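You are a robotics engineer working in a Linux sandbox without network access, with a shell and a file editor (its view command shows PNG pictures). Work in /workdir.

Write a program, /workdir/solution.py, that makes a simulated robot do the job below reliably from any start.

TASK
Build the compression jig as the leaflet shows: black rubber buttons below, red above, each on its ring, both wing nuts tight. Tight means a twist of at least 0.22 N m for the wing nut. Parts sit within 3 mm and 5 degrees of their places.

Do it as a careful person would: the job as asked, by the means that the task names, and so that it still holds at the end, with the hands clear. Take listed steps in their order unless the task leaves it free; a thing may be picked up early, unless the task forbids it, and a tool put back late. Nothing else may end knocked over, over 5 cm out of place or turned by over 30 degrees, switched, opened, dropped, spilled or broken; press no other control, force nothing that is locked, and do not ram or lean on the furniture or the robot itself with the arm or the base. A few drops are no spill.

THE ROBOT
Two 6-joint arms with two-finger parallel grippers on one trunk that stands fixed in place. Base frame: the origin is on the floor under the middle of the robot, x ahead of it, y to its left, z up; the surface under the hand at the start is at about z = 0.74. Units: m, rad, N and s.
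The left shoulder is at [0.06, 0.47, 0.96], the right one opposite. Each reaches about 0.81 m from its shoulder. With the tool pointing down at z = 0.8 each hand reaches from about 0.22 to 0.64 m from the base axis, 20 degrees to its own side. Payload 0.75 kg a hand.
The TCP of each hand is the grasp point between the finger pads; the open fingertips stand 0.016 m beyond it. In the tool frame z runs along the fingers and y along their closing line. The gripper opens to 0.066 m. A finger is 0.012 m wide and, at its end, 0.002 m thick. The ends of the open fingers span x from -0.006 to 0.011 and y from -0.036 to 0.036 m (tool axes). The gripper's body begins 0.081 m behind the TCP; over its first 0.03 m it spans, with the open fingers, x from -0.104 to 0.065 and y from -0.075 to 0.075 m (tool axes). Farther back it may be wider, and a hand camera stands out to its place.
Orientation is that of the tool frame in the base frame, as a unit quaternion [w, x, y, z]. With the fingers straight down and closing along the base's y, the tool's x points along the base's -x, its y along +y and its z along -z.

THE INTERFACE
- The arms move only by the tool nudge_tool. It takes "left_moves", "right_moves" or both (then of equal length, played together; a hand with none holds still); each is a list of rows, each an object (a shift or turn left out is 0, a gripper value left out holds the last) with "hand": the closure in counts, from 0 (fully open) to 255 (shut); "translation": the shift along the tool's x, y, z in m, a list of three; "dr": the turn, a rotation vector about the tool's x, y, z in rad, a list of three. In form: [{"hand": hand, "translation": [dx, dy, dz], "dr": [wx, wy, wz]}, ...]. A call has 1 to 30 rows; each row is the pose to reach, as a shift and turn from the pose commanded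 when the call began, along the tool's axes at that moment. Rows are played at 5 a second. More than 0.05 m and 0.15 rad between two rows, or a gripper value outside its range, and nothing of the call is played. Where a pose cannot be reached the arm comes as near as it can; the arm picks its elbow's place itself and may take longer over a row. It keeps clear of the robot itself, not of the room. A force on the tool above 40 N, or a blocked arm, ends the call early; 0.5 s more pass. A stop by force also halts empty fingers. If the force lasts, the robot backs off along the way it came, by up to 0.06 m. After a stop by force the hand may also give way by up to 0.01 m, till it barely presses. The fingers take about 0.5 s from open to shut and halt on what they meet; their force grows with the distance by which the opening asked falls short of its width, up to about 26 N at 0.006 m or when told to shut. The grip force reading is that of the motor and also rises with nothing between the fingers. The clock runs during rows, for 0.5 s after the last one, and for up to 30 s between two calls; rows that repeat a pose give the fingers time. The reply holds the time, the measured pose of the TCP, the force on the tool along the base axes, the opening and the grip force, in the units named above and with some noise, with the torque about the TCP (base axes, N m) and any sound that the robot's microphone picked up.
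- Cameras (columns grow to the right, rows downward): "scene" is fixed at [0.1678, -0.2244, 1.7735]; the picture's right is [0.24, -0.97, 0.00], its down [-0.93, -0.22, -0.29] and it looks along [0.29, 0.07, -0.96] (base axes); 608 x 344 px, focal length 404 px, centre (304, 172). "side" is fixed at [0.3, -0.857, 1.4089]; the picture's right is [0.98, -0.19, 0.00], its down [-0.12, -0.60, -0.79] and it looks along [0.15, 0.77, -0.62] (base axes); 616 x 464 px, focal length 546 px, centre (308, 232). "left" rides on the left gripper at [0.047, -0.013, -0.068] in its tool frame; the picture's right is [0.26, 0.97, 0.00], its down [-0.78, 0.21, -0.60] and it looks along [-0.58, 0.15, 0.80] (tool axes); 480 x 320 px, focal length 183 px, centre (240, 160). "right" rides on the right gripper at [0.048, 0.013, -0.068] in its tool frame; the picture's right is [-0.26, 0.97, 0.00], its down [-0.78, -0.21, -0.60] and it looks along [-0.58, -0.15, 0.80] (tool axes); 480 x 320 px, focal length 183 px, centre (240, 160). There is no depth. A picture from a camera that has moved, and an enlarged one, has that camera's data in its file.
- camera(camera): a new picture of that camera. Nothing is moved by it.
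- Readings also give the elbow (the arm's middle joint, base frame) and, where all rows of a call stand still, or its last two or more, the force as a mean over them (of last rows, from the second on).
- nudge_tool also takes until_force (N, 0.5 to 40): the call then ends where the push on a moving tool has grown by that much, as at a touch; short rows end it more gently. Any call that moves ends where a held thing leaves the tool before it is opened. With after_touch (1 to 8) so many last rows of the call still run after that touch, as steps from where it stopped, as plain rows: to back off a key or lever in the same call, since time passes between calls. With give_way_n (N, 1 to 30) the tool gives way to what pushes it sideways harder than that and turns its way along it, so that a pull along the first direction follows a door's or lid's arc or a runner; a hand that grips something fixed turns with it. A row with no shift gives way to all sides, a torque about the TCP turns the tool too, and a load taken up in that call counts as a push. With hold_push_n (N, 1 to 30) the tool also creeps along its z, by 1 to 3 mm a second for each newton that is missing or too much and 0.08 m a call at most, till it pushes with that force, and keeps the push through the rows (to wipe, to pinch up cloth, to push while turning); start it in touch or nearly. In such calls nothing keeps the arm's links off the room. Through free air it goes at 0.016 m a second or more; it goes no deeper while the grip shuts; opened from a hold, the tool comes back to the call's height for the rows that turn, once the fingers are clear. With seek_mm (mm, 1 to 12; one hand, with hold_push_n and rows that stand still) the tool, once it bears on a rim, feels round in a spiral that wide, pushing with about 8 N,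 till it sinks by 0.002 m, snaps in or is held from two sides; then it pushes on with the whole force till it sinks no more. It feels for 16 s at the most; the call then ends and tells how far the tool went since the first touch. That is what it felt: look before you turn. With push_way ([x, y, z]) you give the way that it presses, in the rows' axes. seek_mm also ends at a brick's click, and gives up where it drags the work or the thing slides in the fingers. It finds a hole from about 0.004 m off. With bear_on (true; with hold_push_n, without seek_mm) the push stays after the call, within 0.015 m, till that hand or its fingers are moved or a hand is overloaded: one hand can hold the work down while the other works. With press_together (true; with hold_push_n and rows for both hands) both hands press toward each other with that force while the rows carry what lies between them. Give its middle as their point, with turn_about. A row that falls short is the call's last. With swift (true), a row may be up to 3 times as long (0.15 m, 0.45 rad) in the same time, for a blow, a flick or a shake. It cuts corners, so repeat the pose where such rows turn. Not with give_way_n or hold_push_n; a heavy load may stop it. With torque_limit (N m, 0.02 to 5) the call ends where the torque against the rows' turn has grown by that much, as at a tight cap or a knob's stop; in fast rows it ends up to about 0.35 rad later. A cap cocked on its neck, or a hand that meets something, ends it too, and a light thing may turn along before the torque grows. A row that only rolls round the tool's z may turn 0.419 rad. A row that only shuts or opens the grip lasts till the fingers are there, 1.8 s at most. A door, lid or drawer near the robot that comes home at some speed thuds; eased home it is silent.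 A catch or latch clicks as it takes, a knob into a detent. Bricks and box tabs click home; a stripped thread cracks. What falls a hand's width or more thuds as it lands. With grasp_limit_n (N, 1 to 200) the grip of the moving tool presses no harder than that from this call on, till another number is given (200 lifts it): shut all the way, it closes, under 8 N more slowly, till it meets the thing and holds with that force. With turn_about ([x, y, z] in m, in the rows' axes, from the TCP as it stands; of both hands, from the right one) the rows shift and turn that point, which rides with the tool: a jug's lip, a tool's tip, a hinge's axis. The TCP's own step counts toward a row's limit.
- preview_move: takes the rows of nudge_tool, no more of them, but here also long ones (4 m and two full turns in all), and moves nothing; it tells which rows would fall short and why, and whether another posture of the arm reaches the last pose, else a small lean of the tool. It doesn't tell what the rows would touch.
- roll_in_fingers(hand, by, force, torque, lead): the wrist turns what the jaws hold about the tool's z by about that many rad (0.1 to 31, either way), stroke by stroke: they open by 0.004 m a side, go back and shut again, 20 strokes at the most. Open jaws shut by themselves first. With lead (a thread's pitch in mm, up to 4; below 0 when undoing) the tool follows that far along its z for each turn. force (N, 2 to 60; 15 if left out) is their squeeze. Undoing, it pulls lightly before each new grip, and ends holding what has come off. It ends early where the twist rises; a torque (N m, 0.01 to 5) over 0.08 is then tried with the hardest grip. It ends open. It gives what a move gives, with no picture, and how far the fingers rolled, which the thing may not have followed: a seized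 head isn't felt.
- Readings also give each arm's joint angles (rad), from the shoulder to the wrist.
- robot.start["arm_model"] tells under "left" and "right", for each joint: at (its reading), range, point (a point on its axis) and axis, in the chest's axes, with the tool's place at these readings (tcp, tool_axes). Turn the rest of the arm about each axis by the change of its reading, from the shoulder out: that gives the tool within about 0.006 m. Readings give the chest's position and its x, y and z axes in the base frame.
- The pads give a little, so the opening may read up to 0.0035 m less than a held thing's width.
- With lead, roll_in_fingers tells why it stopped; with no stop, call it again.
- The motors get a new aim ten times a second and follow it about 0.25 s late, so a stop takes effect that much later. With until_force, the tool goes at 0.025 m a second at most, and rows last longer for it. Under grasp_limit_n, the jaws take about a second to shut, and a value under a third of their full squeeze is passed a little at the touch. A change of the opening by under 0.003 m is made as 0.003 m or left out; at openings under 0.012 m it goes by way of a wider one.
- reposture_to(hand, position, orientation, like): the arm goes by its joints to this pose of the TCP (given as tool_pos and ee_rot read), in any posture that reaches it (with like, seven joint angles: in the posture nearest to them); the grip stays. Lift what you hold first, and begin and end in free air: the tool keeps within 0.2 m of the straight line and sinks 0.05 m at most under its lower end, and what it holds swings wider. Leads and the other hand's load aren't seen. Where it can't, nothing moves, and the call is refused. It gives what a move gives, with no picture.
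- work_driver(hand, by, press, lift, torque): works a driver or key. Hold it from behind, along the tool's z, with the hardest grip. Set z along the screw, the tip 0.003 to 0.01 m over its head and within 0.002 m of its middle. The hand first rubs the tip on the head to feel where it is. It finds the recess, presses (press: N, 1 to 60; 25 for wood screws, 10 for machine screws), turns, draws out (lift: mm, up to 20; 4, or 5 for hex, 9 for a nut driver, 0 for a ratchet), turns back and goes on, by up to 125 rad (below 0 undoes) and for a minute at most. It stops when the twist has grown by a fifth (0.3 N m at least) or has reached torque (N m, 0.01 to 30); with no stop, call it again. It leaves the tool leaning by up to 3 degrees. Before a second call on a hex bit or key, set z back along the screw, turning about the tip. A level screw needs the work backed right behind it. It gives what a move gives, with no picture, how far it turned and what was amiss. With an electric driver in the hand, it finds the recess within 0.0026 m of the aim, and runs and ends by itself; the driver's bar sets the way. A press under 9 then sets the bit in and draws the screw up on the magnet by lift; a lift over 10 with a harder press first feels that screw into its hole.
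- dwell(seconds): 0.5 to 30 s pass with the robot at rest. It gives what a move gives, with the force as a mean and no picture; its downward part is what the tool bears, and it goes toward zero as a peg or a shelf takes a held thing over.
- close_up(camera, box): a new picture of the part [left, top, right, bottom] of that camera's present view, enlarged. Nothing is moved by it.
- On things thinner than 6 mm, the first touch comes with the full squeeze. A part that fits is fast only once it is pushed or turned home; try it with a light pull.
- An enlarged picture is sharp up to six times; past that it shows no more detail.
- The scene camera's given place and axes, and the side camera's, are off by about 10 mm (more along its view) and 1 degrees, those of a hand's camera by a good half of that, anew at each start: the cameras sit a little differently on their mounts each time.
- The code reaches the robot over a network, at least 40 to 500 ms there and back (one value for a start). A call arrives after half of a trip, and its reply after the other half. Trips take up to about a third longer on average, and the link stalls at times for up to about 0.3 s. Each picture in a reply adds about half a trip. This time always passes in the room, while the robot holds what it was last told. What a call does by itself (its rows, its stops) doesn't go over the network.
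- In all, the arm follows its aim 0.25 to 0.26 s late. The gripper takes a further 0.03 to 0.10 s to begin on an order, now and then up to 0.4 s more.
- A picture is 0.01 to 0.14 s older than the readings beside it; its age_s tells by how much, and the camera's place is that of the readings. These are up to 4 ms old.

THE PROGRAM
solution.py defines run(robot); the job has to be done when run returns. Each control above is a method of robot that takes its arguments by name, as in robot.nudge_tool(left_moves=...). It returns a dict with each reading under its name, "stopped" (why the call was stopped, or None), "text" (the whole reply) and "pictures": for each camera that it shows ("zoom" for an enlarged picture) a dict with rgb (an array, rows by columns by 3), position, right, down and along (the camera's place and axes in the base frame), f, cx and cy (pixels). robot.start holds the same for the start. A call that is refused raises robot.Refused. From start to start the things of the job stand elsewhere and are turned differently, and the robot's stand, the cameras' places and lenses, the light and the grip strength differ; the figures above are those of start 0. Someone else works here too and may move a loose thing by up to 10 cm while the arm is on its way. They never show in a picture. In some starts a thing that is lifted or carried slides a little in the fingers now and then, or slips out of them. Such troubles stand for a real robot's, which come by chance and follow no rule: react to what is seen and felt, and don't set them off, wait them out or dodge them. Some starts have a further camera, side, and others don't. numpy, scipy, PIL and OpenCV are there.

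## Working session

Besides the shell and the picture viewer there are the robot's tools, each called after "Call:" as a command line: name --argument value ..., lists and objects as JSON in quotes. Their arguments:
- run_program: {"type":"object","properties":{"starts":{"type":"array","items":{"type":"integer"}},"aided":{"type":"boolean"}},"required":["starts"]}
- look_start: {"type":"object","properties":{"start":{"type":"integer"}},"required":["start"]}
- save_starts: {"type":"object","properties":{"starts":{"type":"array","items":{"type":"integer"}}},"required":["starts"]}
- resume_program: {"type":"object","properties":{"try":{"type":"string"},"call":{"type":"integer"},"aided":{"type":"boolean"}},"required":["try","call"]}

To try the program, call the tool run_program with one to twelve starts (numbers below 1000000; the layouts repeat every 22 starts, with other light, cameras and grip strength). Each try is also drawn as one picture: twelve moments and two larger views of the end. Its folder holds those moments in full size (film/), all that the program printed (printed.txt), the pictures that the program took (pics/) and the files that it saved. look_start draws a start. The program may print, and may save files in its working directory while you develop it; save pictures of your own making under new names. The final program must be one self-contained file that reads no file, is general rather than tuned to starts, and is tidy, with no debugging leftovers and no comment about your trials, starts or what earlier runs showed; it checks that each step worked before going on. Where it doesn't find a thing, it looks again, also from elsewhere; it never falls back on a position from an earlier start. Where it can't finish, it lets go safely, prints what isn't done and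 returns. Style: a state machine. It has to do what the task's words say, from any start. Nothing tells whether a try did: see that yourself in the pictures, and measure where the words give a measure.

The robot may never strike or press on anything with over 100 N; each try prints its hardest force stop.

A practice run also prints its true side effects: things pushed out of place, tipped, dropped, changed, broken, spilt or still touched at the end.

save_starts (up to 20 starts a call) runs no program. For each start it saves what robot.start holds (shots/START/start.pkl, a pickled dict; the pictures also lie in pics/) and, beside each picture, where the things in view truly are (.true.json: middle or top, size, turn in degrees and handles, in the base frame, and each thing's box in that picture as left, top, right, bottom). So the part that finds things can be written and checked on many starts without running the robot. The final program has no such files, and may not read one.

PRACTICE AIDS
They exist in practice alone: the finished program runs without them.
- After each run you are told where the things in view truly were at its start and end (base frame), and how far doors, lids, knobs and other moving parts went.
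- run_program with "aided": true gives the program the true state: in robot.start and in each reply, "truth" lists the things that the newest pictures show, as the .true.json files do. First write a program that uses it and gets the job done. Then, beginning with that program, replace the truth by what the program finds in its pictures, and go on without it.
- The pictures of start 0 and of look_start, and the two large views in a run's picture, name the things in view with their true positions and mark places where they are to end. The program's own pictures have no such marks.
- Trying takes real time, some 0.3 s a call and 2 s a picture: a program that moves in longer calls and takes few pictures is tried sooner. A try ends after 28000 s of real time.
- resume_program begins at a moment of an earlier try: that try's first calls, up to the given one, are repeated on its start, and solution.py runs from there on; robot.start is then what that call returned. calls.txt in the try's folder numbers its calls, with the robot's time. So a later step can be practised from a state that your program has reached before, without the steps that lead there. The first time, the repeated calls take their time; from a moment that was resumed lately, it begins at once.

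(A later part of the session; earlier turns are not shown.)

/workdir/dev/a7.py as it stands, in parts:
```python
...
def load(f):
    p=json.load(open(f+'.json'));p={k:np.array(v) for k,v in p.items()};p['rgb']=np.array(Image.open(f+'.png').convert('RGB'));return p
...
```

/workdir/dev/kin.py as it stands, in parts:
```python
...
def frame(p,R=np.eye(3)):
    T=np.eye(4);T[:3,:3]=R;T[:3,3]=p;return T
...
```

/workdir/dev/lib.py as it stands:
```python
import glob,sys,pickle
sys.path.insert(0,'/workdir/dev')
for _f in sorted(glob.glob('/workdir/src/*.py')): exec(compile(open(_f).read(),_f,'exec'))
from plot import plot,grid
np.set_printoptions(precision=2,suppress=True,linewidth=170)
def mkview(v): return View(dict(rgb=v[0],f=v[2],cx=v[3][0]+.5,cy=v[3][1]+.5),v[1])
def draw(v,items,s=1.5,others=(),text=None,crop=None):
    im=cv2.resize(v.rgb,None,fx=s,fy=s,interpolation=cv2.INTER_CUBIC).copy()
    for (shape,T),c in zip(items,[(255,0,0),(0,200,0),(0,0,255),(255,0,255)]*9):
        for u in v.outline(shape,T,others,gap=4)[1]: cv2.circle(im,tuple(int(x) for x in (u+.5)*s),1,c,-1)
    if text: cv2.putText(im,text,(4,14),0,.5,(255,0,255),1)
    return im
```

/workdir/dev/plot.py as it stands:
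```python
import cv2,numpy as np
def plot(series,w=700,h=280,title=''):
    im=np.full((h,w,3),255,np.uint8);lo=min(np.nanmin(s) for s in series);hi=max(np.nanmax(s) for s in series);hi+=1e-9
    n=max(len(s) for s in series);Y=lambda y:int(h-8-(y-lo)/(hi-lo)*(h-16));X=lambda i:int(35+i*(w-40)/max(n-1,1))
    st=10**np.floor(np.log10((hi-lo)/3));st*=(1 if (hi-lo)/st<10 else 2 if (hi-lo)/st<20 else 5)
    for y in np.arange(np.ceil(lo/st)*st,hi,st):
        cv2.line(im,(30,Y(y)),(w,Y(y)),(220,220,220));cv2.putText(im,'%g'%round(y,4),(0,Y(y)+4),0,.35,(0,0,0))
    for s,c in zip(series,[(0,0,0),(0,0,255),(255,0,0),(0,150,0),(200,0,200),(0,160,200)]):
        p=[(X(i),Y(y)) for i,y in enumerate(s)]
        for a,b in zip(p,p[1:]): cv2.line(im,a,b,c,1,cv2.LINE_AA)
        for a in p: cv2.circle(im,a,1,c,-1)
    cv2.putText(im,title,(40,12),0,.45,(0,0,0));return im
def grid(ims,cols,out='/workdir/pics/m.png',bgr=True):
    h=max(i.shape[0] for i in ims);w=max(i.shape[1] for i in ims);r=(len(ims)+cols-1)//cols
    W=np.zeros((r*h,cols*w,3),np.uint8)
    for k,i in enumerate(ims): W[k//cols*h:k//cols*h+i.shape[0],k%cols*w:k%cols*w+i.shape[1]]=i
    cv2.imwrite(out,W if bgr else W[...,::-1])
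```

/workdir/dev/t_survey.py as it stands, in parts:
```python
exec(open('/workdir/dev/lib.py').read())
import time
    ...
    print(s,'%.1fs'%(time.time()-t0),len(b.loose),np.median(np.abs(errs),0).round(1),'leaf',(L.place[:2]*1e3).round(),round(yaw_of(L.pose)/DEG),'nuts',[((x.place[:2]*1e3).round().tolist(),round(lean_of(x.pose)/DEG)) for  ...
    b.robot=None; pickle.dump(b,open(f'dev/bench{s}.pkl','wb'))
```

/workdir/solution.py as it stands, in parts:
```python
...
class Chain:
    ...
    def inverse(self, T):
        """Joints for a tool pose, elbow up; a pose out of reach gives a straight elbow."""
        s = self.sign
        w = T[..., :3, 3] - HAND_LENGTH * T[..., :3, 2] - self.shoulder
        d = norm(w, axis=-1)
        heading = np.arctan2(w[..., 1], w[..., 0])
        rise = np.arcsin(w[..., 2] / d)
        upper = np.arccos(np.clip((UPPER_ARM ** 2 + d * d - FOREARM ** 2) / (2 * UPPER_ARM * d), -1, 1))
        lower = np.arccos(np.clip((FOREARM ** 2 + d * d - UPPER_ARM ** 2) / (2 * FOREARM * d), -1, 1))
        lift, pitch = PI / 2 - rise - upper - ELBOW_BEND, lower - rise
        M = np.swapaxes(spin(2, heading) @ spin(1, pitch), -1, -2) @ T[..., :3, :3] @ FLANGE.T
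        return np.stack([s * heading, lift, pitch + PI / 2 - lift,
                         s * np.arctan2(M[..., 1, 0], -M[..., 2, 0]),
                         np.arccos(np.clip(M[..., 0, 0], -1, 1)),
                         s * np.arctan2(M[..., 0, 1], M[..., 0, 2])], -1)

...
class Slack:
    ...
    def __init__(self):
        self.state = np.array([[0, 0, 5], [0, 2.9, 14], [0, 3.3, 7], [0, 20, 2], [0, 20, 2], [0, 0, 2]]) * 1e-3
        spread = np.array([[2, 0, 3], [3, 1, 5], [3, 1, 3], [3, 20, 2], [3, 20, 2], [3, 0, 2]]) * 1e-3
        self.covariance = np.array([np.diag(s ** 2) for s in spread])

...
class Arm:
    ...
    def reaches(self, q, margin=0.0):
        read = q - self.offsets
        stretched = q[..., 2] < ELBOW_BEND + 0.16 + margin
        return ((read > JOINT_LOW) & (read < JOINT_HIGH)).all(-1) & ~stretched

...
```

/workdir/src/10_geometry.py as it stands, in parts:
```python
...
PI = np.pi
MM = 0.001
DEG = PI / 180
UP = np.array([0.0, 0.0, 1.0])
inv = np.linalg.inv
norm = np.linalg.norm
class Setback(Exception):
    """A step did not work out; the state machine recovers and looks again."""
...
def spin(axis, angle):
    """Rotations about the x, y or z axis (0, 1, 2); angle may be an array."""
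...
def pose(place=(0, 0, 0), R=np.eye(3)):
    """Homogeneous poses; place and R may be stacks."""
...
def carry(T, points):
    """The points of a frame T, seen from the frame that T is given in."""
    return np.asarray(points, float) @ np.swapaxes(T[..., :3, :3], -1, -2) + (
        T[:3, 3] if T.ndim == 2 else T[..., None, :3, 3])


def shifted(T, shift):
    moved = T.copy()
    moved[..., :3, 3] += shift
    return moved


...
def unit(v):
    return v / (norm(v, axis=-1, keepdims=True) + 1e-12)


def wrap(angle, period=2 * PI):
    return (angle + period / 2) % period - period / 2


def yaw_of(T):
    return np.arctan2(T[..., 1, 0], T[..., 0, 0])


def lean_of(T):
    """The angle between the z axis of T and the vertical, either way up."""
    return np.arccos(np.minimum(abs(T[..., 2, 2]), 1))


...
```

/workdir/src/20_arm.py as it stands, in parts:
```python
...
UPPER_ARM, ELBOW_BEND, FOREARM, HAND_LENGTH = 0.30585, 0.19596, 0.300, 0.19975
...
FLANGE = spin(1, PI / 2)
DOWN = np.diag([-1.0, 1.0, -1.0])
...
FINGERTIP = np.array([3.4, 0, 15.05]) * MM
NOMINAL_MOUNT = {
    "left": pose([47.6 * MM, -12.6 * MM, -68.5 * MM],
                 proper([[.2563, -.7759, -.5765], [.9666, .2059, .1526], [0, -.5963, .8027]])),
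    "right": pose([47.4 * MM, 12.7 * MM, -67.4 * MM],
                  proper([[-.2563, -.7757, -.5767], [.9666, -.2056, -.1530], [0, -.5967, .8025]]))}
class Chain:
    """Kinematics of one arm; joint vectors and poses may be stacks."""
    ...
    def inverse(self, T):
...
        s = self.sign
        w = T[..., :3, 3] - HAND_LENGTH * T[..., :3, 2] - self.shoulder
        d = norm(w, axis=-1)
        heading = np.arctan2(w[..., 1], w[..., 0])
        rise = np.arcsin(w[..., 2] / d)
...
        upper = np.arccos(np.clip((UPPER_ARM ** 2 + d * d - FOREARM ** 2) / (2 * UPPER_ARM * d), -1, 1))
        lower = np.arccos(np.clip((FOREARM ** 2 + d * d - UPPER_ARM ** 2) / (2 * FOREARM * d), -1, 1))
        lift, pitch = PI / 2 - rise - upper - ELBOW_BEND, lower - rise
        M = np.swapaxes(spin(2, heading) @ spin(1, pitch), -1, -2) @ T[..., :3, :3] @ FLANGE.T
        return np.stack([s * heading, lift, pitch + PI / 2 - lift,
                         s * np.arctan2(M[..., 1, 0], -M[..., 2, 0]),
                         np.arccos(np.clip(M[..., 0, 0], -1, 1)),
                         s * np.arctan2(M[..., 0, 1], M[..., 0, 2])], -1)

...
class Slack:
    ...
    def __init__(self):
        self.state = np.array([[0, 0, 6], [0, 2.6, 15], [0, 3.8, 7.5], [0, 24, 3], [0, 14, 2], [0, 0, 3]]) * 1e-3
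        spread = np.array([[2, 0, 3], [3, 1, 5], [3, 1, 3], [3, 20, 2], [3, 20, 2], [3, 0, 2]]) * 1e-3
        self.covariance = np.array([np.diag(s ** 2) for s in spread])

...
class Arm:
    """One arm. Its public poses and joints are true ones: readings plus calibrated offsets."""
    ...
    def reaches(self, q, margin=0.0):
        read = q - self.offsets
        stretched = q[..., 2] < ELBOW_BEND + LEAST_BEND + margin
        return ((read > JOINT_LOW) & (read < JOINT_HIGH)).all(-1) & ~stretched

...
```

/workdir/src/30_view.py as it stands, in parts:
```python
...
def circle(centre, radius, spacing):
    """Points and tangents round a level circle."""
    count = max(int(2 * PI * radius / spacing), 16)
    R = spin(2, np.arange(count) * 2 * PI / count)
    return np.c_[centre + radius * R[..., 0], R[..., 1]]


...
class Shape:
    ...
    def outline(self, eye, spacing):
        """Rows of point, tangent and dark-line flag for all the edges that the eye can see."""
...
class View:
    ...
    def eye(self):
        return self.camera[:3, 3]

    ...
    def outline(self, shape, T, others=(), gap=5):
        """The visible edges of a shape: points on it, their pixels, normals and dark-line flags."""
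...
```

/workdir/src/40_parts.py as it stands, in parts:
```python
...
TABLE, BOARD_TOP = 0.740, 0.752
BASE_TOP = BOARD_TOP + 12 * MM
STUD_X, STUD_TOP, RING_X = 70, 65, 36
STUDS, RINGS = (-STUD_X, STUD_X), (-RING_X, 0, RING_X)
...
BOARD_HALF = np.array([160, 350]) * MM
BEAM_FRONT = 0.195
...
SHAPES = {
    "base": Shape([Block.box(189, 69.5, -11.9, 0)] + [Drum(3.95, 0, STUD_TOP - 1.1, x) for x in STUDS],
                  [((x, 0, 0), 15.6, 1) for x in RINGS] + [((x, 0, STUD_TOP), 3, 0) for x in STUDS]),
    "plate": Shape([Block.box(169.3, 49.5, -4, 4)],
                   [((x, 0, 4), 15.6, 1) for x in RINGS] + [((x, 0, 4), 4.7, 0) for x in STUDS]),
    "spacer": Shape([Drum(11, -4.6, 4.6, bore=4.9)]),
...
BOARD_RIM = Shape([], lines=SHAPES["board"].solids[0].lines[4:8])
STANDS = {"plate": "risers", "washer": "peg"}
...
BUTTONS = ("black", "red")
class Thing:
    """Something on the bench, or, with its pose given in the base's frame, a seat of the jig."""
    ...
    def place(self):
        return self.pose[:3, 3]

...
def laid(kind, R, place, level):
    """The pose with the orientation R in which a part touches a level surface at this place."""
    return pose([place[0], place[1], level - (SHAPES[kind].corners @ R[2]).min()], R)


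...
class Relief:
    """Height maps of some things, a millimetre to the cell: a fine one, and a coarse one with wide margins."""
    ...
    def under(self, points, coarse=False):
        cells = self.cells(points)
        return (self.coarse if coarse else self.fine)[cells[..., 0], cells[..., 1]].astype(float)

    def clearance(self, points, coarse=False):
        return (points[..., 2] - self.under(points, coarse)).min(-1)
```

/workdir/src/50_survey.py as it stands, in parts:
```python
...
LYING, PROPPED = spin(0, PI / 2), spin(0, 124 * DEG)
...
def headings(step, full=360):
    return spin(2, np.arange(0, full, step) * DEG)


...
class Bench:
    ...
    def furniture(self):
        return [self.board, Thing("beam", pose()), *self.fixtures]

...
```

```bash
cd /workdir
python - <<'EOF'
p='/workdir/src/20_arm.py'; s=open(p).read()
s=s.replace('''        """Joints for a tool pose, elbow up; a pose out of reach gives a straight elbow."""''','''        """Joints for a tool pose, elbow up; for a pose out of reach, those that come nearest."""''')
s=s.replace('''        rise = np.arcsin(w[..., 2] / d)
''','''        rise = np.arcsin(w[..., 2] / d)
        d = np.minimum(d, (UPPER_ARM + FOREARM) * np.cos(LEAST_BEND / 2 - 0.005))
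''')
s=s.replace("FLANGE = spin(1, PI / 2)","LEAST_BEND = 0.16\nFLANGE = spin(1, PI / 2)")
s=s.replace("ELBOW_BEND + 0.16 + margin","ELBOW_BEND + LEAST_BEND + margin")
s=s.replace("[[0, 0, 5], [0, 2.9, 14], [0, 3.3, 7], [0, 20, 2], [0, 20, 2], [0, 0, 2]]","[[0, 0, 6], [0, 2.6, 15], [0, 3.8, 7.5], [0, 24, 3], [0, 14, 2], [0, 0, 3]]")
open(p,'w').write(s)
EOF
cat > src/60_plan.py <<'EOF'


# ---------------------------------------------------------------- planning how to hold and move a part

LEAN_STEP = 5 * DEG
LEANS = np.arange(-9, 8) * LEAN_STEP
REGRASP_COST = 3.0


def finger_points(opening):
    """Points on the lower parts of both fingers, in the tool's frame."""
    return np.array([(x, side * (opening / MM / 2 + y), 15.05 - back)
                     for back in (0, 3, 7, 12, 18, 26, 36, 48, 62)
                     for x in np.linspace(-1.6 - 0.363 * back, 8.4 + 0.191 * back, 3)
                     for y in (0.44 + 0.1 * back, 2 + 0.462 * back) for side in (1, -1)]) * MM


def body_points(side):
    """Points on the gripper's body, its camera and the wrist, in the tool's frame."""
    across = np.linspace(-75, 75, 11)
    body = [(x, y, -81) for x in np.linspace(-104, 65, 12) for y in across]
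    rear = [(x, y, z) for x, z in ((-118, -111), (-118, -140), (65, -111)) for y in across]
    lens = NOMINAL_MOUNT[side][:3, 3] + np.array([4.5, 0, -6]) * MM
    camera = lens + 12 * MM * np.vstack([UP, unit(headings(60)[..., 0] + UP), headings(90)[..., 0]])
    return np.vstack([np.array(body + rear) * MM, camera, circle(-0.2 * UP, 0.045, 1)[::2, :3]])


class Grip:
    """A way to hold a kind of part (lengths in mm, angles in degrees).

    The fingers close along the part's axis `closing`, or across its z axis if that is None, and always level.
    Their tips go `sink` below the part's point `at`, or up to `give` less where something is in the way.
    The part may be let go up to `tip` degrees off a pose of rest, and then drops into it.
    """

    def __init__(self, width, force, sink, give, tip, closing=None, reference=2, at=0.0, slant=8, play=4.5,
                 gap=0.8, middle=3.4, corner=4.5, two_faced=True, seats=True):
        self.width, self.opening = width * MM, min(width + 2 * play, 62) * MM
        self.sink, self.give, self.gap, self.at = sink * MM, give * MM, gap * MM, UP * at * MM
        self.force, self.tip, self.slant = force, tip * DEG, slant * DEG
        self.closing, self.reference, self.middle, self.corner = closing, reference, middle * MM, corner * MM
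        self.period, self.seats = PI if two_faced else 2 * PI, seats
        self.fingers = finger_points(self.opening)

    def angle(self, held):
        """How far the part is pitched in the fingers; held is its pose in the tool's frame."""
        return wrap(np.arctan2(held[..., 0, self.reference], -held[..., 2, self.reference]), self.period)

    def candidates(self, poses, leans):
        """Tool poses for a part at each of these poses, and the number of the pose that each is for."""
        if self.closing is None:
            axes = poses[:, :3, 2]
            downhill = np.where(lean_of(poses) > self.slant / 2, np.arctan2(axes[:, 1], axes[:, 0]), 0)
            yaws = downhill[:, None] + np.arange(24) * 15 * DEG
            fitting = abs(spin(2, yaws)[..., 1] @ axes[:, :, None])[..., 0] < np.sin(self.slant)
        else:
            axes = poses[:, :3, self.closing]
            yaws = np.arctan2(axes[:, 1], axes[:, 0])[:, None] + [PI / 2, -PI / 2]
            fitting = np.repeat(abs(axes[:, 2:]) < np.sin(self.slant), 2, axis=1)
        which = np.repeat(np.nonzero(fitting)[0], len(leans))
        leans, yaws = (grid.ravel() for grid in np.meshgrid(leans, yaws[fitting]))
        R = spin(2, yaws) @ spin(1, leans) @ DOWN
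        along = self.middle - self.corner * np.clip(np.sin(leans) / 0.45, -1, 1)
        contact = np.stack([along, 0 * along, 0 * along + FINGERTIP[2]], -1)
        corner_drop = 5 * MM * abs(np.sin(leans)) + (along - FINGERTIP[0]) * np.sin(leans)
        places = carry(poses[which], self.at[None])[:, 0] - (R @ contact[..., None])[..., 0]
        return pose(places + UP * (corner_drop - self.sink)[:, None], R), which

    def rate(self, arm, tools, relief, lift):
        """The cost of each tool pose, infinite if it is out of reach or blocked, and the poses raised clear."""
        cost, tools = np.full(len(tools), np.inf), tools.copy()
        q, high = arm.chain.inverse(tools), arm.chain.inverse(shifted(tools, UP * lift))
        good = arm.reaches(q, 0.08) & arm.reaches(high, 0.04) & (abs(q[:, 5] - high[:, 5]) < 1)
        q, fingers = q[good], carry(tools[good], self.fingers)
        rise = np.maximum(self.gap - relief.clearance(fingers), 0)
        crowded = np.clip(self.gap - rise - relief.clearance(fingers, coarse=True), 0, 5 * MM)
        room = rise + relief.clearance(carry(tools[good], body_points(arm.side)), coarse=True)
        bend = np.minimum(q[:, 2], high[good, 2]) - ELBOW_BEND
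        cost[good] = np.where(
            (rise <= self.give) & (room > 4 * MM),
            (lean_of(tools[good]) / (30 * DEG)) ** 2 + rise / self.give + crowded / (8 * MM)
            + np.maximum(1.5 - room / (12 * MM), 0) + 2.5 * np.maximum(0.55 - bend, 0)
            + 0.3 * q[:, 3] ** 2 + 0.04 * q[:, 5] ** 2 + 2 * np.maximum(abs(q[:, 5]) - 2.5, 0), np.inf)
        tools[good, 2, 3] += rise
        return cost, tools


BUTTON_GRIP = Grip(29, 14, sink=5.3, give=4.3, tip=40)
GRIPS = {
    "black": [BUTTON_GRIP], "red": [BUTTON_GRIP],
    "spacer": [Grip(22, 18, sink=3.8, give=3, tip=35, play=4)],
    "washer": [Grip(23, 18, sink=2.2, give=1.8, tip=15, play=4)],
    "plate": [Grip(50, 200, sink=6.5, give=4, tip=0, closing=1, two_faced=False)],
    "nut": [Grip(16, 15, sink=2, give=1.5, tip=10, closing=1, at=-5, middle=1.5, play=6, two_faced=False),
            Grip(40, 6, sink=8.5, give=5, tip=20, closing=0, at=2, slant=22, gap=-0.5, two_faced=False, seats=False),
            Grip(10, 10, sink=6.5, give=4, tip=20, closing=2, reference=1, at=-5, slant=22, play=3.5, corner=0,
                 seats=False)]}
STUD_GRIP = Grip(8, 18, sink=0, give=45, tip=0, play=9, gap=9, corner=0)


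class Holds:
    """All the workable ways for the arms to hold a part at some poses; arrays with one entry for each way."""

    def __init__(self, arms, kind, poses, relief, lift=45 * MM, seating=False):
        columns = []
        for number, grip in enumerate(GRIPS[kind]):
            if seating and not grip.seats:
                continue
            tools, which = grip.candidates(poses, np.zeros(1) if seating and kind == "nut" else LEANS)
            angles = grip.angle(np.swapaxes(tools[:, :3, :3], 1, 2) @ poses[which, :3, :3])
            for index, arm in enumerate(arms):
                cost, raised = grip.rate(arm, tools, relief, lift)
                cost += 1.5 * (number == 2)
                rows = (cost, raised, which, angles, np.full(len(cost), index), np.full(len(cost), number))
                columns.append([row[np.isfinite(cost)] for row in rows])
        self.cost, self.tools, self.which, self.angle, self.arm, self.grip = map(np.concatenate, zip(*columns))
        self.key = self.arm, self.grip, np.round(self.angle / LEAN_STEP).astype(int)

    def table(self, extra=0.0):
        """The least cost for each arm, grip and pitch in the fingers."""
        least = np.full((2, 3, round(2 * PI / LEAN_STEP)), np.inf)
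        np.minimum.at(least, self.key, self.cost + extra)
        return least


def tipping_cost(angle, grip):
    return np.where(abs(angle) < grip.tip + 0.6 * LEAN_STEP, (angle / (25 * DEG)) ** 2, np.inf)


class Route:
    """How to get one kind of part to a goal: at once, or by way of rests on the board where it is gripped anew.

    With no goal, any rest will do.
    """

    def __init__(self, arms, bench, kind, goal, chance, keep_out=()):
        self.arms, self.bench, self.kind, self.goal, self.chance = arms, bench, kind, goal, chance
        self.grips, relief = GRIPS[kind], bench.relief()
        self.poses = self.rest_poses(Relief(bench.furniture() + [bench.base] + bench.loose + list(keep_out)))
        self.rests = Holds(arms, kind, self.poses, relief)
        self.to_go = np.full((2, 3, round(2 * PI / LEAN_STEP)), np.inf)
        self.value = 2.0 * (lean_of(self.poses) > 1)
        if goal is None:
            self.to_go = self.by_rest()
            return
        goals = goal[None] @ pose(R=headings(15, 180) if kind == "nut" else np.eye(3)[None])
        lift = 45 * MM if kind in BUTTONS else BASE_TOP + (STUD_TOP + 25) * MM - goal[2, 3]
        self.ends = Holds(arms, kind, goals, relief, lift, seating=True)
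        self.to_go = self.ends.table()
        for _ in range(3):
            self.value = np.full(len(self.poses), np.inf)
            np.minimum.at(self.value, self.rests.which, self.rests.cost + self.to_go[self.rests.key])
            self.to_go = np.minimum(self.to_go, self.by_rest())

    def rest_poses(self, relief):
        """Poses of rest on free spots all over the board."""
        room = cv2.distanceTransform((abs(relief.fine - BOARD_TOP) < MM).astype(np.uint8), cv2.DIST_L2, 5) * MM
        free = np.argwhere(room[::4, ::4] > min(SHAPES[self.kind].radius + 14 * MM, 70 * MM)) * 4
        spots = list(free[self.chance.integers(len(free), size=1)]) if len(free) else []
        apart = np.full(len(free), np.inf)
        while 0 < len(spots) < 30:
            apart = np.minimum(apart, norm(free - spots[-1], axis=1))
            spots.append(free[apart.argmax()])
        turns = {"nut": [*headings(30, 180), *headings(30) @ LYING], "plate": headings(30, 180)}
        poses = np.array([laid(self.kind, R, spot * MM + Relief.CORNER, BOARD_TOP)
                          for spot in spots for R in turns.get(self.kind, [np.eye(3)])]).reshape(-1, 4, 4)
        if self.kind == "plate":
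            rim = BOARD_RIM.outline(UP, 40 * MM)[:, [1, 0, 2]] * [0.09, 0.03, 0] / [*BOARD_HALF[::-1], 1]
            poses = poses[(abs(relief.under(carry(poses, rim), coarse=True) - BOARD_TOP) < MM).all(1)]
        return poses

    def by_rest(self):
        """The cost to go for a part in the hand that is first put down."""
        table = self.rests.table(REGRASP_COST + self.value[self.rests.which])
        for number, grip in enumerate(self.grips):
            table[:, number] = np.min([np.roll(table[:, number], k, -1) + tipping_cost(k * LEAN_STEP, grip)
                                       for k in range(-9, 10)], axis=0)
        return table

    def turning_cost(self, holds):
        """Prefers holds that leave each hand turned much as it is."""
        now = np.array([arm.tool for arm in self.arms])[holds.arm]
        return 0.04 * (3 - (now[:, :3, :3] * holds.tools[:, :3, :3]).sum((1, 2))) ** 0.5

    def pick(self, thing, failed=()):
        """The cost, arm, grip and tool pose of the best way to pick a thing up, avoiding ways that failed."""
        holds = Holds(self.arms, self.kind, thing.pose[None], self.bench.relief(without=[thing]))
        cost = holds.cost + self.to_go[holds.key] + np.nan_to_num(self.turning_cost(holds))
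        for tool in failed:
            cost += 1.5 * (norm(holds.tools - tool, axis=(1, 2)) < 0.5) * (norm(thing.place - tool[:3, 3]) < 0.04)
        if not np.isfinite(cost).any():
            return np.inf, None, None, None
        best = cost.argmin()
        return cost[best], self.arms[holds.arm[best]], self.grips[holds.grip[best]], holds.tools[best]

    def put(self, arm, grip, held):
        """The tool pose in which to let go of a held part, and its pose of rest, or None if that is the goal."""
        choices = []
        for holds in [self.rests] + ([] if self.goal is None else [self.ends]):
            off = wrap(holds.angle - grip.angle(held), grip.period)
            if holds is self.rests:
                cost = holds.cost + REGRASP_COST + self.value[holds.which].clip(None, 50) + tipping_cost(off, grip)
            else:
                cost = holds.cost + np.where(abs(off) < 9 * DEG, (off / (4 * DEG)) ** 2, np.inf)
            cost[(holds.arm != self.arms.index(arm)) | (holds.grip != self.grips.index(grip))] = np.inf
            if np.isfinite(cost).any():
                best = (cost + np.nan_to_num(self.turning_cost(holds))).argmin()
                rest = self.poses[holds.which[best]] if holds is self.rests else None
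                choices.append((cost[best], len(choices), holds.tools[best], rest))
        if not choices:
            raise Setback(f"there is nowhere to put the {self.kind} as it is held")
        return min(choices)[2:]


# ---------------------------------------------------------------- planning where to slide the base

def state_of(base):
    return np.array([base[0, 3], base[1, 3], yaw_of(base)])


def base_at(states):
    return pose(np.concatenate([states[..., :2], np.full_like(states[..., :1], BASE_TOP)], -1), spin(2, states[..., 2]))


def direction(angle):
    return np.stack([np.cos(angle), np.sin(angle)], -1)


def dragged(states, ends, shifts, trail):
    """States (x, y, yaw) of the base after one stud (end 1 or -1) is drawn straight; it follows like a trailer."""
    ahead = states[..., 2] + PI * (ends < 0)
    hitch = states[..., :2] + STUD_X * MM * direction(ahead) + shifts
    off = wrap(ahead - np.arctan2(shifts[..., 1], shifts[..., 0]))
    turn = 2 * np.arctan(np.tan(off / 2) * np.exp(-norm(shifts, axis=-1) / trail)) - off
    return np.concatenate([hitch - STUD_X * MM * direction(ahead + turn), (states[..., 2] + turn)[..., None]], -1)


class Site:
    """Judges places for the base by the arms' reach, and plans drags that bring it to a good one."""

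    TRAILS = (0.15, 0.11, 0.22)

    def __init__(self, arms, bench):
        self.bench, self.start = bench, state_of(bench.base.pose)
        self.shoulders = np.array([arm.chain.shoulder[:2] for arm in arms])
        self.nut_shoulder, self.plate_shoulder = self.nearest("peg"), self.nearest("risers")
        self.fixed = np.array([(*carry(t.pose, [x * MM, 0, 0])[:2], radius * MM) for t in bench.fixtures
                               for x, radius in {"risers": [(x, 29) for x in range(-66, 67, 22)],
                                                 "peg": [(0, 13)]}.get(t.kind, ())]).reshape(-1, 3)
        self.movable = [thing for thing in bench.loose if thing.kind not in STANDS]
        self.discs = np.array([(*t.place[:2], t.shape.radius) for t in self.movable]).reshape(-1, 3)

    def nearest(self, kind):
        places = [t.place[:2] for t in self.bench.fixtures if t.kind == kind] or [self.start[:2]]
        return self.shoulders[norm(self.shoulders - np.mean(places, 0), axis=1).argmin()]

    def overhang(self, states):
        local = carry(inv(self.bench.board.pose), base_at(states)[..., :3, 3])
        return (abs(local[..., :2]) - BOARD_HALF).max(-1)

    def shortfall(self, states):
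        """By how much (m) the base is too far for turning the nuts or lowering the plates, or too near an edge."""
        axis = direction(states[..., 2])
        studs = [states[..., :2] + axis * x * MM for x in STUDS]
        wrists = [states[..., :2] + axis * lean for lean in (-0.05, 0.05)]
        return np.max([*[norm(stud - self.nut_shoulder, axis=-1) - 0.578 for stud in studs],
                       *[BEAM_FRONT + 0.075 - stud[..., 0] for stud in studs],
                       np.minimum(*[norm(wrist - self.plate_shoulder, axis=-1) for wrist in wrists]) - 0.585,
                       self.overhang(states) + 0.03], axis=0)

    @staticmethod
    def gaps(states, discs):
        """Distances from the base's slab to discs (x, y, radius)."""
        offsets, axis = discs[:, :2] - states[..., None, :2], direction(states[..., None, 2])
        along, across = (offsets * axis).sum(-1), offsets[..., 0] * axis[..., 1] - offsets[..., 1] * axis[..., 0]
        return np.hypot(np.maximum(abs(along) - 0.095, 0), np.maximum(abs(across) - 0.035, 0)) - discs[:, 2]

    def sweep(self, ends, shifts, trail):
        """States along plans of drags: plan, drag, moment."""
        states, moments = np.tile(self.start, (len(ends), 1)), []
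        for k in range(ends.shape[1]):
            moments.append(dragged(states[:, None], ends[:, k, None],
                                   shifts[:, k, None] * np.linspace(0, 1, 7)[:, None], trail))
            states = moments[-1][:, -1]
        return np.stack(moments, 1)

    def cost(self, ends, shifts):
        swept = np.stack([self.sweep(ends, shifts, trail) for trail in self.TRAILS], 3)
        wanted = np.minimum(self.gaps(self.start, self.fixed) - 2 * MM, 12 * MM)
        scrape = np.maximum(wanted - self.gaps(swept, self.fixed).min((1, 2, 3)), 0).sum(-1)
        in_the_way = (self.gaps(swept, self.discs).min((1, 2, 3)) < 8 * MM).sum(-1)
        edge = np.maximum(self.overhang(swept).max((1, 2, 3)) - max(self.overhang(self.start) + 3 * MM, -0.025), 0)
        states = swept[:, :, [0, -1], 0]
        ahead = direction(states[..., 2]) * ends[..., None, None]
        hitches = states[..., :2] + ahead * STUD_X * MM
        reach = norm(hitches[..., None, :] - self.shoulders, axis=-1).max(2).min(-1)
        pushing = np.maximum(-(ahead[:, :, 0] * unit(shifts)).sum(-1) - 0.2, 0)
        return (150 * np.maximum(self.shortfall(states[:, -1, -1]) + 10 * MM, 0) + 600 * (scrape + edge)
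                + 1.2 * in_the_way + (1 + 4 * norm(shifts, axis=-1) + 6 * pushing
                                      + 8 * np.maximum(reach - 0.58, 0) + 100 * np.maximum(reach - 0.66, 0)).sum(1))

    def plans(self, chance):
        """Plans of one to three drags, the best first: ends, shifts and the states that the base goes through."""
        found = []
        for count in (1, 2, 3):
            ends, shifts = chance.choice([-1, 1], (900, count)), chance.normal(0, 0.08, (900, count, 2))
            for scatter in (0.04, 0.025, 0.015, 0.01, 0.005, 0.003):
                best = np.repeat(self.cost(ends, shifts).argsort()[:25], 16)
                noise = chance.normal(0, scatter, (len(best), count, 2))
                noise[::16] = 0
                ends, shifts = ends[best], shifts[best] + noise
            cost = self.cost(ends, shifts)
            found += [(cost[k], ends[k], shifts[k]) for k in cost.argsort()[:40:10]]
        return [(ends, shifts, np.vstack([self.sweep(ends[None], shifts[None], t).reshape(-1, 3) for t in self.TRAILS]))
                for _, ends, shifts in sorted(found, key=lambda plan: plan[0])]

    def in_the_way(self, states):
        return [t for t, gap in zip(self.movable, self.gaps(states, self.discs).min(0)) if gap < 8 * MM]

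    def stud_hold(self, arms, end, shift):
        """The arm and tool pose with which a stud can be gripped and drawn all the way, or None."""
        first = base_at(self.start) @ pose([end * STUD_X * MM, 0, 0])
        tools, totals = STUD_GRIP.candidates(first[None], LEANS)[0], []
        reliefs = []
        for share in (0, 0.5, 1):
            base = Thing("base", base_at(dragged(self.start, end, share * shift, self.TRAILS[0])))
            stack = [Thing(seat.kind, base.pose @ seat.pose) for seat in self.bench.built]
            reliefs.append((share, Relief(self.bench.furniture() + self.bench.loose + [base] + stack)))
        for arm in arms:
            raised = STUD_GRIP.rate(arm, tools, reliefs[0][1], 75 * MM)[1]
            cost = sum(STUD_GRIP.rate(arm, shifted(raised, np.r_[share * shift, 0]), relief, 75 * MM)[0]
                       for share, relief in reliefs)
            rolls = [arm.chain.inverse(shifted(raised, np.r_[share * shift, 0]))[:, 5] for share in (0, 1)]
            cost += 0.5 * abs(raised[:, :2, 0] @ unit(shift)) + np.where(abs(rolls[0] - rolls[1]) < 2, 0, np.inf)
            totals.append((cost.min(), len(totals), arm, raised[cost.argmin()]))
        return min(totals)[2:] if np.isfinite(min(totals)[0]) else None
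EOF
cat > dev/t_plan.py <<'EOF'
exec(open('/workdir/dev/lib.py').read())
import time
def fake_arm(side):
    a=Arm.__new__(Arm); a.side=side; a.chain=Chain(side); a.offsets=np.zeros(6); a.mount=NOMINAL_MOUNT[side]
    a.read=a.chain.inverse(pose([.4,-.2*a.chain.sign,.85],DOWN)); return a
arms=[fake_arm('left'),fake_arm('right')]
def move(b,route,cands,log):
    for n in range(5):
        opts=[(route.pick(t),t) for t in cands]; (c,arm,grip,tool),t=min(opts,key=lambda o:o[0][0])
        if arm is None: log.append('!!NOPICK %s %s'%(t.kind,[(x.place*1e3).round().tolist() for x in cands])); b.loose.remove(t); return False
        held=inv(tool)@t.pose; T,rest=route.put(arm,grip,held)
        log.append('%s%s%s%d>%d'%('' if n else t.kind[:2]+':',arm.side[0].upper(),'hta'[route.grips.index(grip)] if t.kind=='nut' else '',round(np.arcsin(tool[2,0])/DEG),round(np.arcsin(T[2,0])/DEG))+('' if rest is None else '~')+('[%.0f]'%c if c>9 and not n else ''))
        if rest is None: b.loose.remove(t); return True
        t.pose=rest; cands=[t]
        if route.goal is None: return True
    log.append('!!LOOP'); b.loose.remove(t)
for s in sys.argv[1:]:
    b=pickle.load(open(f'dev/bench{s}.pkl','rb')); rng=np.random.default_rng(0); log=[]; t0=time.time()
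    for it in range(14):
        site=Site(arms,b)
        if site.shortfall(site.start)<=0: break
        for ends,shifts,states in site.plans(rng):
            h=site.stud_hold(arms,ends[0],shifts[0])
            if h: break
        else: log.append('!!NODRAG'); break
        way=site.in_the_way(states)
        if way:
            for t in way: move(b,Route(arms,b,t.kind,None,rng,[Thing('base',base_at(x)) for x in states]),[t],log)
            continue
        b.base.pose=base_at(dragged(site.start,ends[0],shifts[0],.17)); log.append('DRAG%d:%s%d %dmm'%(len(ends),h[0].side[0].upper(),round(lean_of(h[1])/DEG),norm(shifts[0])*1e3))
    log.append('@%s|'%(state_of(b.base.pose)*[1e3,1e3,57.3]).round()); t1=time.time()
    for seat in b.seats:
        move(b,Route(arms,b,seat.kind,b.base.pose@seat.pose,rng),[t for t in b.loose if t.kind==seat.kind],log); b.built.append(seat)
    print(s,'%.0f+%.0fs'%(t1-t0,time.time()-t1),' '.join(log),flush=True)
EOF
python dev/t_plan.py 0 2 2>&1 | tail -20
```

```text
/workdir/src/60_plan.py:183: RuntimeWarning: invalid value encountered in sqrt
  return 0.04 * (3 - (now[:, :3, :3] * holds.tools[:, :3, :3]).sum((1, 2))) ** 0.5
0 2+4s re:R0>0~ DRAG1:R10 162mm @[367. -45.   9.]| sp:L-5>-5 sp:R-5>-5 bl:R0>0 bl:R0>0 bl:R-5>25~ R0>0 pl:L-10>-10 sp:L-5>-5 sp:L-15>-15 re:R0>0 re:R0>0 re:R35>-30~ R0>0 pl:L-25>-25 wa:R0>0 wa:R-5>-5 nu:Rt-40>35~ Rh0>0 nu:Rt-40>35~ Rh0>0
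2 3+3s re:L0>0~ bl:R0>0~ nu:Rt0>0~ DRAG1:R15 180mm @[415. -44. 132.]| sp:R-25>-25 sp:L0>0 bl:R0>0 bl:R20>-15 bl:R-10>-40 pl:L-10>-10 sp:L-30>-30 !!NOPICK spacer [[667.0, -115.0, 745.0]] re:R0>0 re:R0>0 re:L-5>-5 pl:L-25>-25 wa:R0>0 wa:R0>0 nu:Rt-5>-5~[10] Rt-35>35~ Rh0>0 nu:Rt-5>-5~[10] Rt-35>35~ Rh0>0
```

```bash
cd /workdir
python - <<'EOF'
p='/workdir/src/60_plan.py'; s=open(p).read()
s=s.replace("return 0.04 * (3 - (now[:, :3, :3] * holds.tools[:, :3, :3]).sum((1, 2))) ** 0.5","return 0.04 * norm(now[:, :3, :3] - holds.tools[:, :3, :3], axis=(1, 2))")
s=s.replace("np.nan_to_num(self.turning_cost(holds))","self.turning_cost(holds)")
s=s.replace("Grip(22, 18, sink=3.8, give=3, tip=35, play=4)","Grip(22, 18, sink=3.8, give=4.5, tip=35, play=4)")
s=s.replace("+ rise / self.give + crowded","+ rise / min(self.give, 3 * MM) * (self.sink > 0) + crowded")
open(p,'w').write(s)
EOF
(python dev/t_plan.py 2 3 9 11 18 1 10 12 > /tmp/a.txt 2>&1 &  python dev/t_plan.py 15 16 19 4 6 7 8 > /tmp/b.txt 2>&1; wait); sed -e 's/[a-z][a-z]:[LR]-\?[05]>-\?[05] //g' /tmp/a.txt /tmp/b.txt
```

```text
2 3+3s re:L0>0~ bl:R0>0~ nu:Rt0>0~ DRAG1:R15 180mm @[415. -44. 132.]| sp:R-25>-25 bl:R20>-15 bl:R-10>-40 pl:L-10>-10 sp:L-30>-30 !!NOPICK spacer [[667.0, -115.0, 745.0]] pl:L-25>-25 nu:Rt-5>-5~[10] Rt-35>35~ Rh0>0 nu:Rt-5>-5~[10] Rt-35>35~ Rh0>0
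3 2+3s bl:R0>0~ DRAG2:L0 131mm DRAG1:L15 110mm @[372.  -7. -30.]| sp:L-15>-15 !!NOPICK black [[367.0, -337.0, 751.0]] sp:L-20>-20 re:R-10>-10 re:R-15>-15 wa:R-10>-10 nu:Rt15>-45~ Rh0>0 nu:Ra-30>-20~[15] Rt-35>35~ Rh0>0
9 1+3s DRAG1:R0 212mm @[411. -26. -37.]| sp:L-25>-25 bl:R-30>-30 pl:L-10>-10 !!NOPICK spacer [[663.0, 154.0, 751.0]] pl:L-25>-25 nu:Rt35>-35~ Rh0>0 nu:Rt35>-35~ Rh0>0
11 3+4s re:R0>0~ re:L0>0~ DRAG1:R0 112mm @[395. -47. 157.]| sp:L-30>-30 pl:L15>15 sp:R-30>-30 pl:L-15>-15 nu:Lt0>0~[10] Rt-35>35~ Rh0>0 !!NOPICK nut [[612.0, -340.0, 751.0]]
18 1+3s DRAG1:R0 53mm @[368. -64.  74.]| sp:L-25>-25 bl:R-10>-10 bl:R-20>-30~ R0>0 pl:L15>15 sp:L-25>-25 sp:L30>-20 pl:L-20>-20 nu:Rt-35>35~ Rh0>0 nu:Rt-10>-5~[10] Rt35>-35~ Rh0>0
1 2+4s bl:R0>0~ DRAG1:R15 149mm @[414. -45. 132.]| sp:R-25>-25 bl:R25>-15 pl:L-10>-10 sp:L-30>-30 sp:L-35>-35 pl:L-25>-25 nu:Rt-35>35~ Rh0>0 nu:Ra-20>-15~[14] Rt35>-35~ Lh0>0
10 1+4s DRAG1:R10 171mm @[373. -46. 176.]| sp:L-20>-20 bl:R-15>-15 pl:L-10>-10 sp:L-20>-20 re:R-30>35~ R0>0 pl:L-25>-25 nu:Rt-25>35~ Rh0>0 nu:Rt-35>35~ Rh0>0
12 2+3s re:R0>0~ re:R-5>-5~ bl:R0>0~ DRAG1:R20 336mm @[374. -40.   1.]| sp:L-20>-20 pl:L10>10 sp:L-20>-20 re:R30>-35~ R0>0 pl:L-15>-15 nu:Rt35>-40~ Lh0>0 nu:Lt5>0~[10] Rt-35>35~ Rh0>0
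15 2+4s re:R0>0~ DRAG1:R0 208mm @[367. -75. -28.]| sp:R-10>-10 pl:L15>15 sp:R-25>-25 re:R-10>-45 pl:L-25>-25 nu:Rt35>-35~ Lh0>0 nu:Ra-40>-25~[16] Rt-35>35~ Rh0>0
16 1+4s DRAG1:R0 47mm @[377. -55. 114.]| sp:R-25>-25 bl:R-5>-35 pl:L-10>-10 sp:L-30>-30 re:R-25>-25 re:R-10>-45 pl:L-25>-25 nu:Rt35>-30~ Rh0>0 nu:Rt-15>-5~[10] Rt35>-35~ Rh0>0
19 2+4s sp:R0>0~ DRAG1:R0 121mm @[401. -41. 158.]| pl:L10>10 re:R-20>-35~ L-5>-5 pl:L-15>-15 nu:Rt-10>-5~[10] Rt35>-35~ Rh0>0 !!NOPICK nut [[611.0, -12.0, 751.0]]
4 2+3s re:R0>0~ DRAG1:R10 193mm @[367. -45.   8.]| sp:L-15>-15 bl:R-15>-15 pl:L10>10 sp:L-15>-15 pl:L-10>-10 wa:R-10>-10 nu:Rt-30>35~ Rh0>0 nu:Lt-40>35~ Rh0>0
6 2+4s DRAG2:R15 106mm DRAG1:L5 48mm @[415. -43. 134.]| pl:L-15>-15 sp:R-25>-25 re:R20>-25 pl:L-25>-25 nu:Rt30>-30~ Rh0>0 nu:Rt-20>-10~[10] Rt35>-35~ Lh0>0
7 3+3s re:L-5>0~ bl:R0>0~ DRAG2:L20 196mm DRAG1:R10 52mm @[375. -41.  -9.]| pl:L10>10 sp:L-20>-20 re:L-10>-10 !!NOPICK red [[662.0, -110.0, 754.0]] pl:L-15>-15 nu:Rt30>-40~ Lh0>0 nu:Rt-5>5~[10] Rt35>-35~ Rh0>0
8 2+3s re:R0>0~ DRAG1:R0 181mm @[373. -64.  88.]| sp:R-15>-15 bl:R25>-15 bl:R30>35~[9] R0>0 pl:L15>15 sp:R-30>-30 re:R-10>-10 pl:L-25>-25 nu:Rt-35>35~ Rh0>0 nu:Rt-10>0~[10] Rt35>-35~ Lh0>0
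```

```bash
cd /workdir; cat > dev/t_why.py <<'EOF'
exec(open('/workdir/dev/t_plan.py').read().split("for s in sys.argv")[0])
for s,kind,xy in ((2,'spacer',(667,-115)),(9,'spacer',(663,154)),(7,'red',(662,-110)),(11,'nut',(612,-340)),(19,'nut',(611,-12))):
    b=pickle.load(open(f'dev/bench{s}.pkl','rb')); t=min(b.loose,key=lambda t:norm(t.place[:2]*1e3-xy)); b.base.pose=base_at(np.array([.38,-.05,0]))
    print(s,kind,t.place*1e3,'x',t.pose[:3,0],'z',t.pose[:3,2],'edge',(b.board.place[:2]+BOARD_HALF)*1e3,'leaf',b.fixtures[0].place*1e3)
    rel=b.relief(without=[t])
    for g,grip in enumerate(GRIPS[kind]):
        tools,_=grip.candidates(t.pose[None],LEANS); out=[]
        for a in arms:
            q=a.chain.inverse(tools); ok=a.reaches(q,.08)&a.reaches(a.chain.inverse(shifted(tools,UP*.045)),.04)
            for T in tools[ok]:
                rise=max(grip.gap-rel.clearance(carry(T,grip.fingers)),0); room=rise+rel.clearance(carry(T,body_points(a.side)),True)
                out.append((round(rise*1e3,1),round(room*1e3),a.side[0],round(np.arcsin(T[2,0])/DEG),round(yaw_of(T@pose(R=DOWN))/DEG),round(grip.angle(inv(T)@t.pose)/DEG)))
        print('  grip',g,len(tools),[tuple(x if isinstance(x,str) else float(x) for x in o) for o in sorted(out)[:6]])
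EOF
python dev/t_why.py
```

```text
2 spacer [ 667.23 -115.26  744.59] x [1.   0.09 0.  ] z [-0. -0.  1.] edge [655.39 264.26] leaf [ 738.21 -171.3   740.  ]
  grip 0 408 [(7.5, 24.0, 'r', -40.0, 15.0, -40.0), (8.0, 17.0, 'r', -45.0, 15.0, -45.0), (10.1, 27.0, 'r', -40.0, 30.0, -40.0), (10.3, 19.0, 'r', -45.0, 30.0, -45.0), (12.0, 21.0, 'r', -45.0, 45.0, -45.0), (12.0, 29.0, 'r', -40.0, 45.0, -40.0)]
9 spacer [662.77 153.82 751.11] x [ 0.65 -0.28 -0.7 ] z [0.74 0.03 0.67] edge [654.71 260.75] leaf [ 744.53 -124.66  740.  ]
  grip 0 34 [(0.5, 13.0, 'l', -35.0, 3.0, -83.0), (1.0, 5.0, 'l', -40.0, 3.0, -88.0), (1.2, -3.0, 'l', 35.0, -177.0, 83.0), (1.5, -2.0, 'l', -45.0, 3.0, 87.0)]
7 red [ 661.8  -110.37  754.19] x [ 0.7   0.12 -0.71] z [0.71 0.01 0.7 ] edge [655.02 309.71] leaf [738.43 -15.63 740.  ]
  grip 0 34 [(0.0, 16.0, 'r', -45.0, 1.0, 90.0)]
11 nut [ 612.09 -340.37  750.98] x [-0.74 -0.5   0.46] z [-0.47  0.86  0.18] edge [604.65 310.23] leaf [692.54 -65.82 740.  ]
  grip 0 0 []
  grip 1 0 []
  grip 2 34 [(8.4, 81.0, 'r', 5.0, 29.0, -23.0), (8.4, 84.0, 'r', -5.0, -151.0, 23.0), (9.2, 21.0, 'r', -45.0, 29.0, -73.0), (9.2, 21.0, 'r', 35.0, -151.0, 63.0), (9.2, 29.0, 'r', -40.0, 29.0, -68.0), (9.2, 33.0, 'r', 30.0, -151.0, 58.0)]
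19 nut [610.55 -12.03 751.38] x [ 0.43 -0.81 -0.4 ] z [-0.76 -0.56  0.33] edge [604.54 209.66] leaf [ 681.43 -104.11  740.  ]
  grip 0 0 []
  grip 1 0 []
  grip 2 34 []
```

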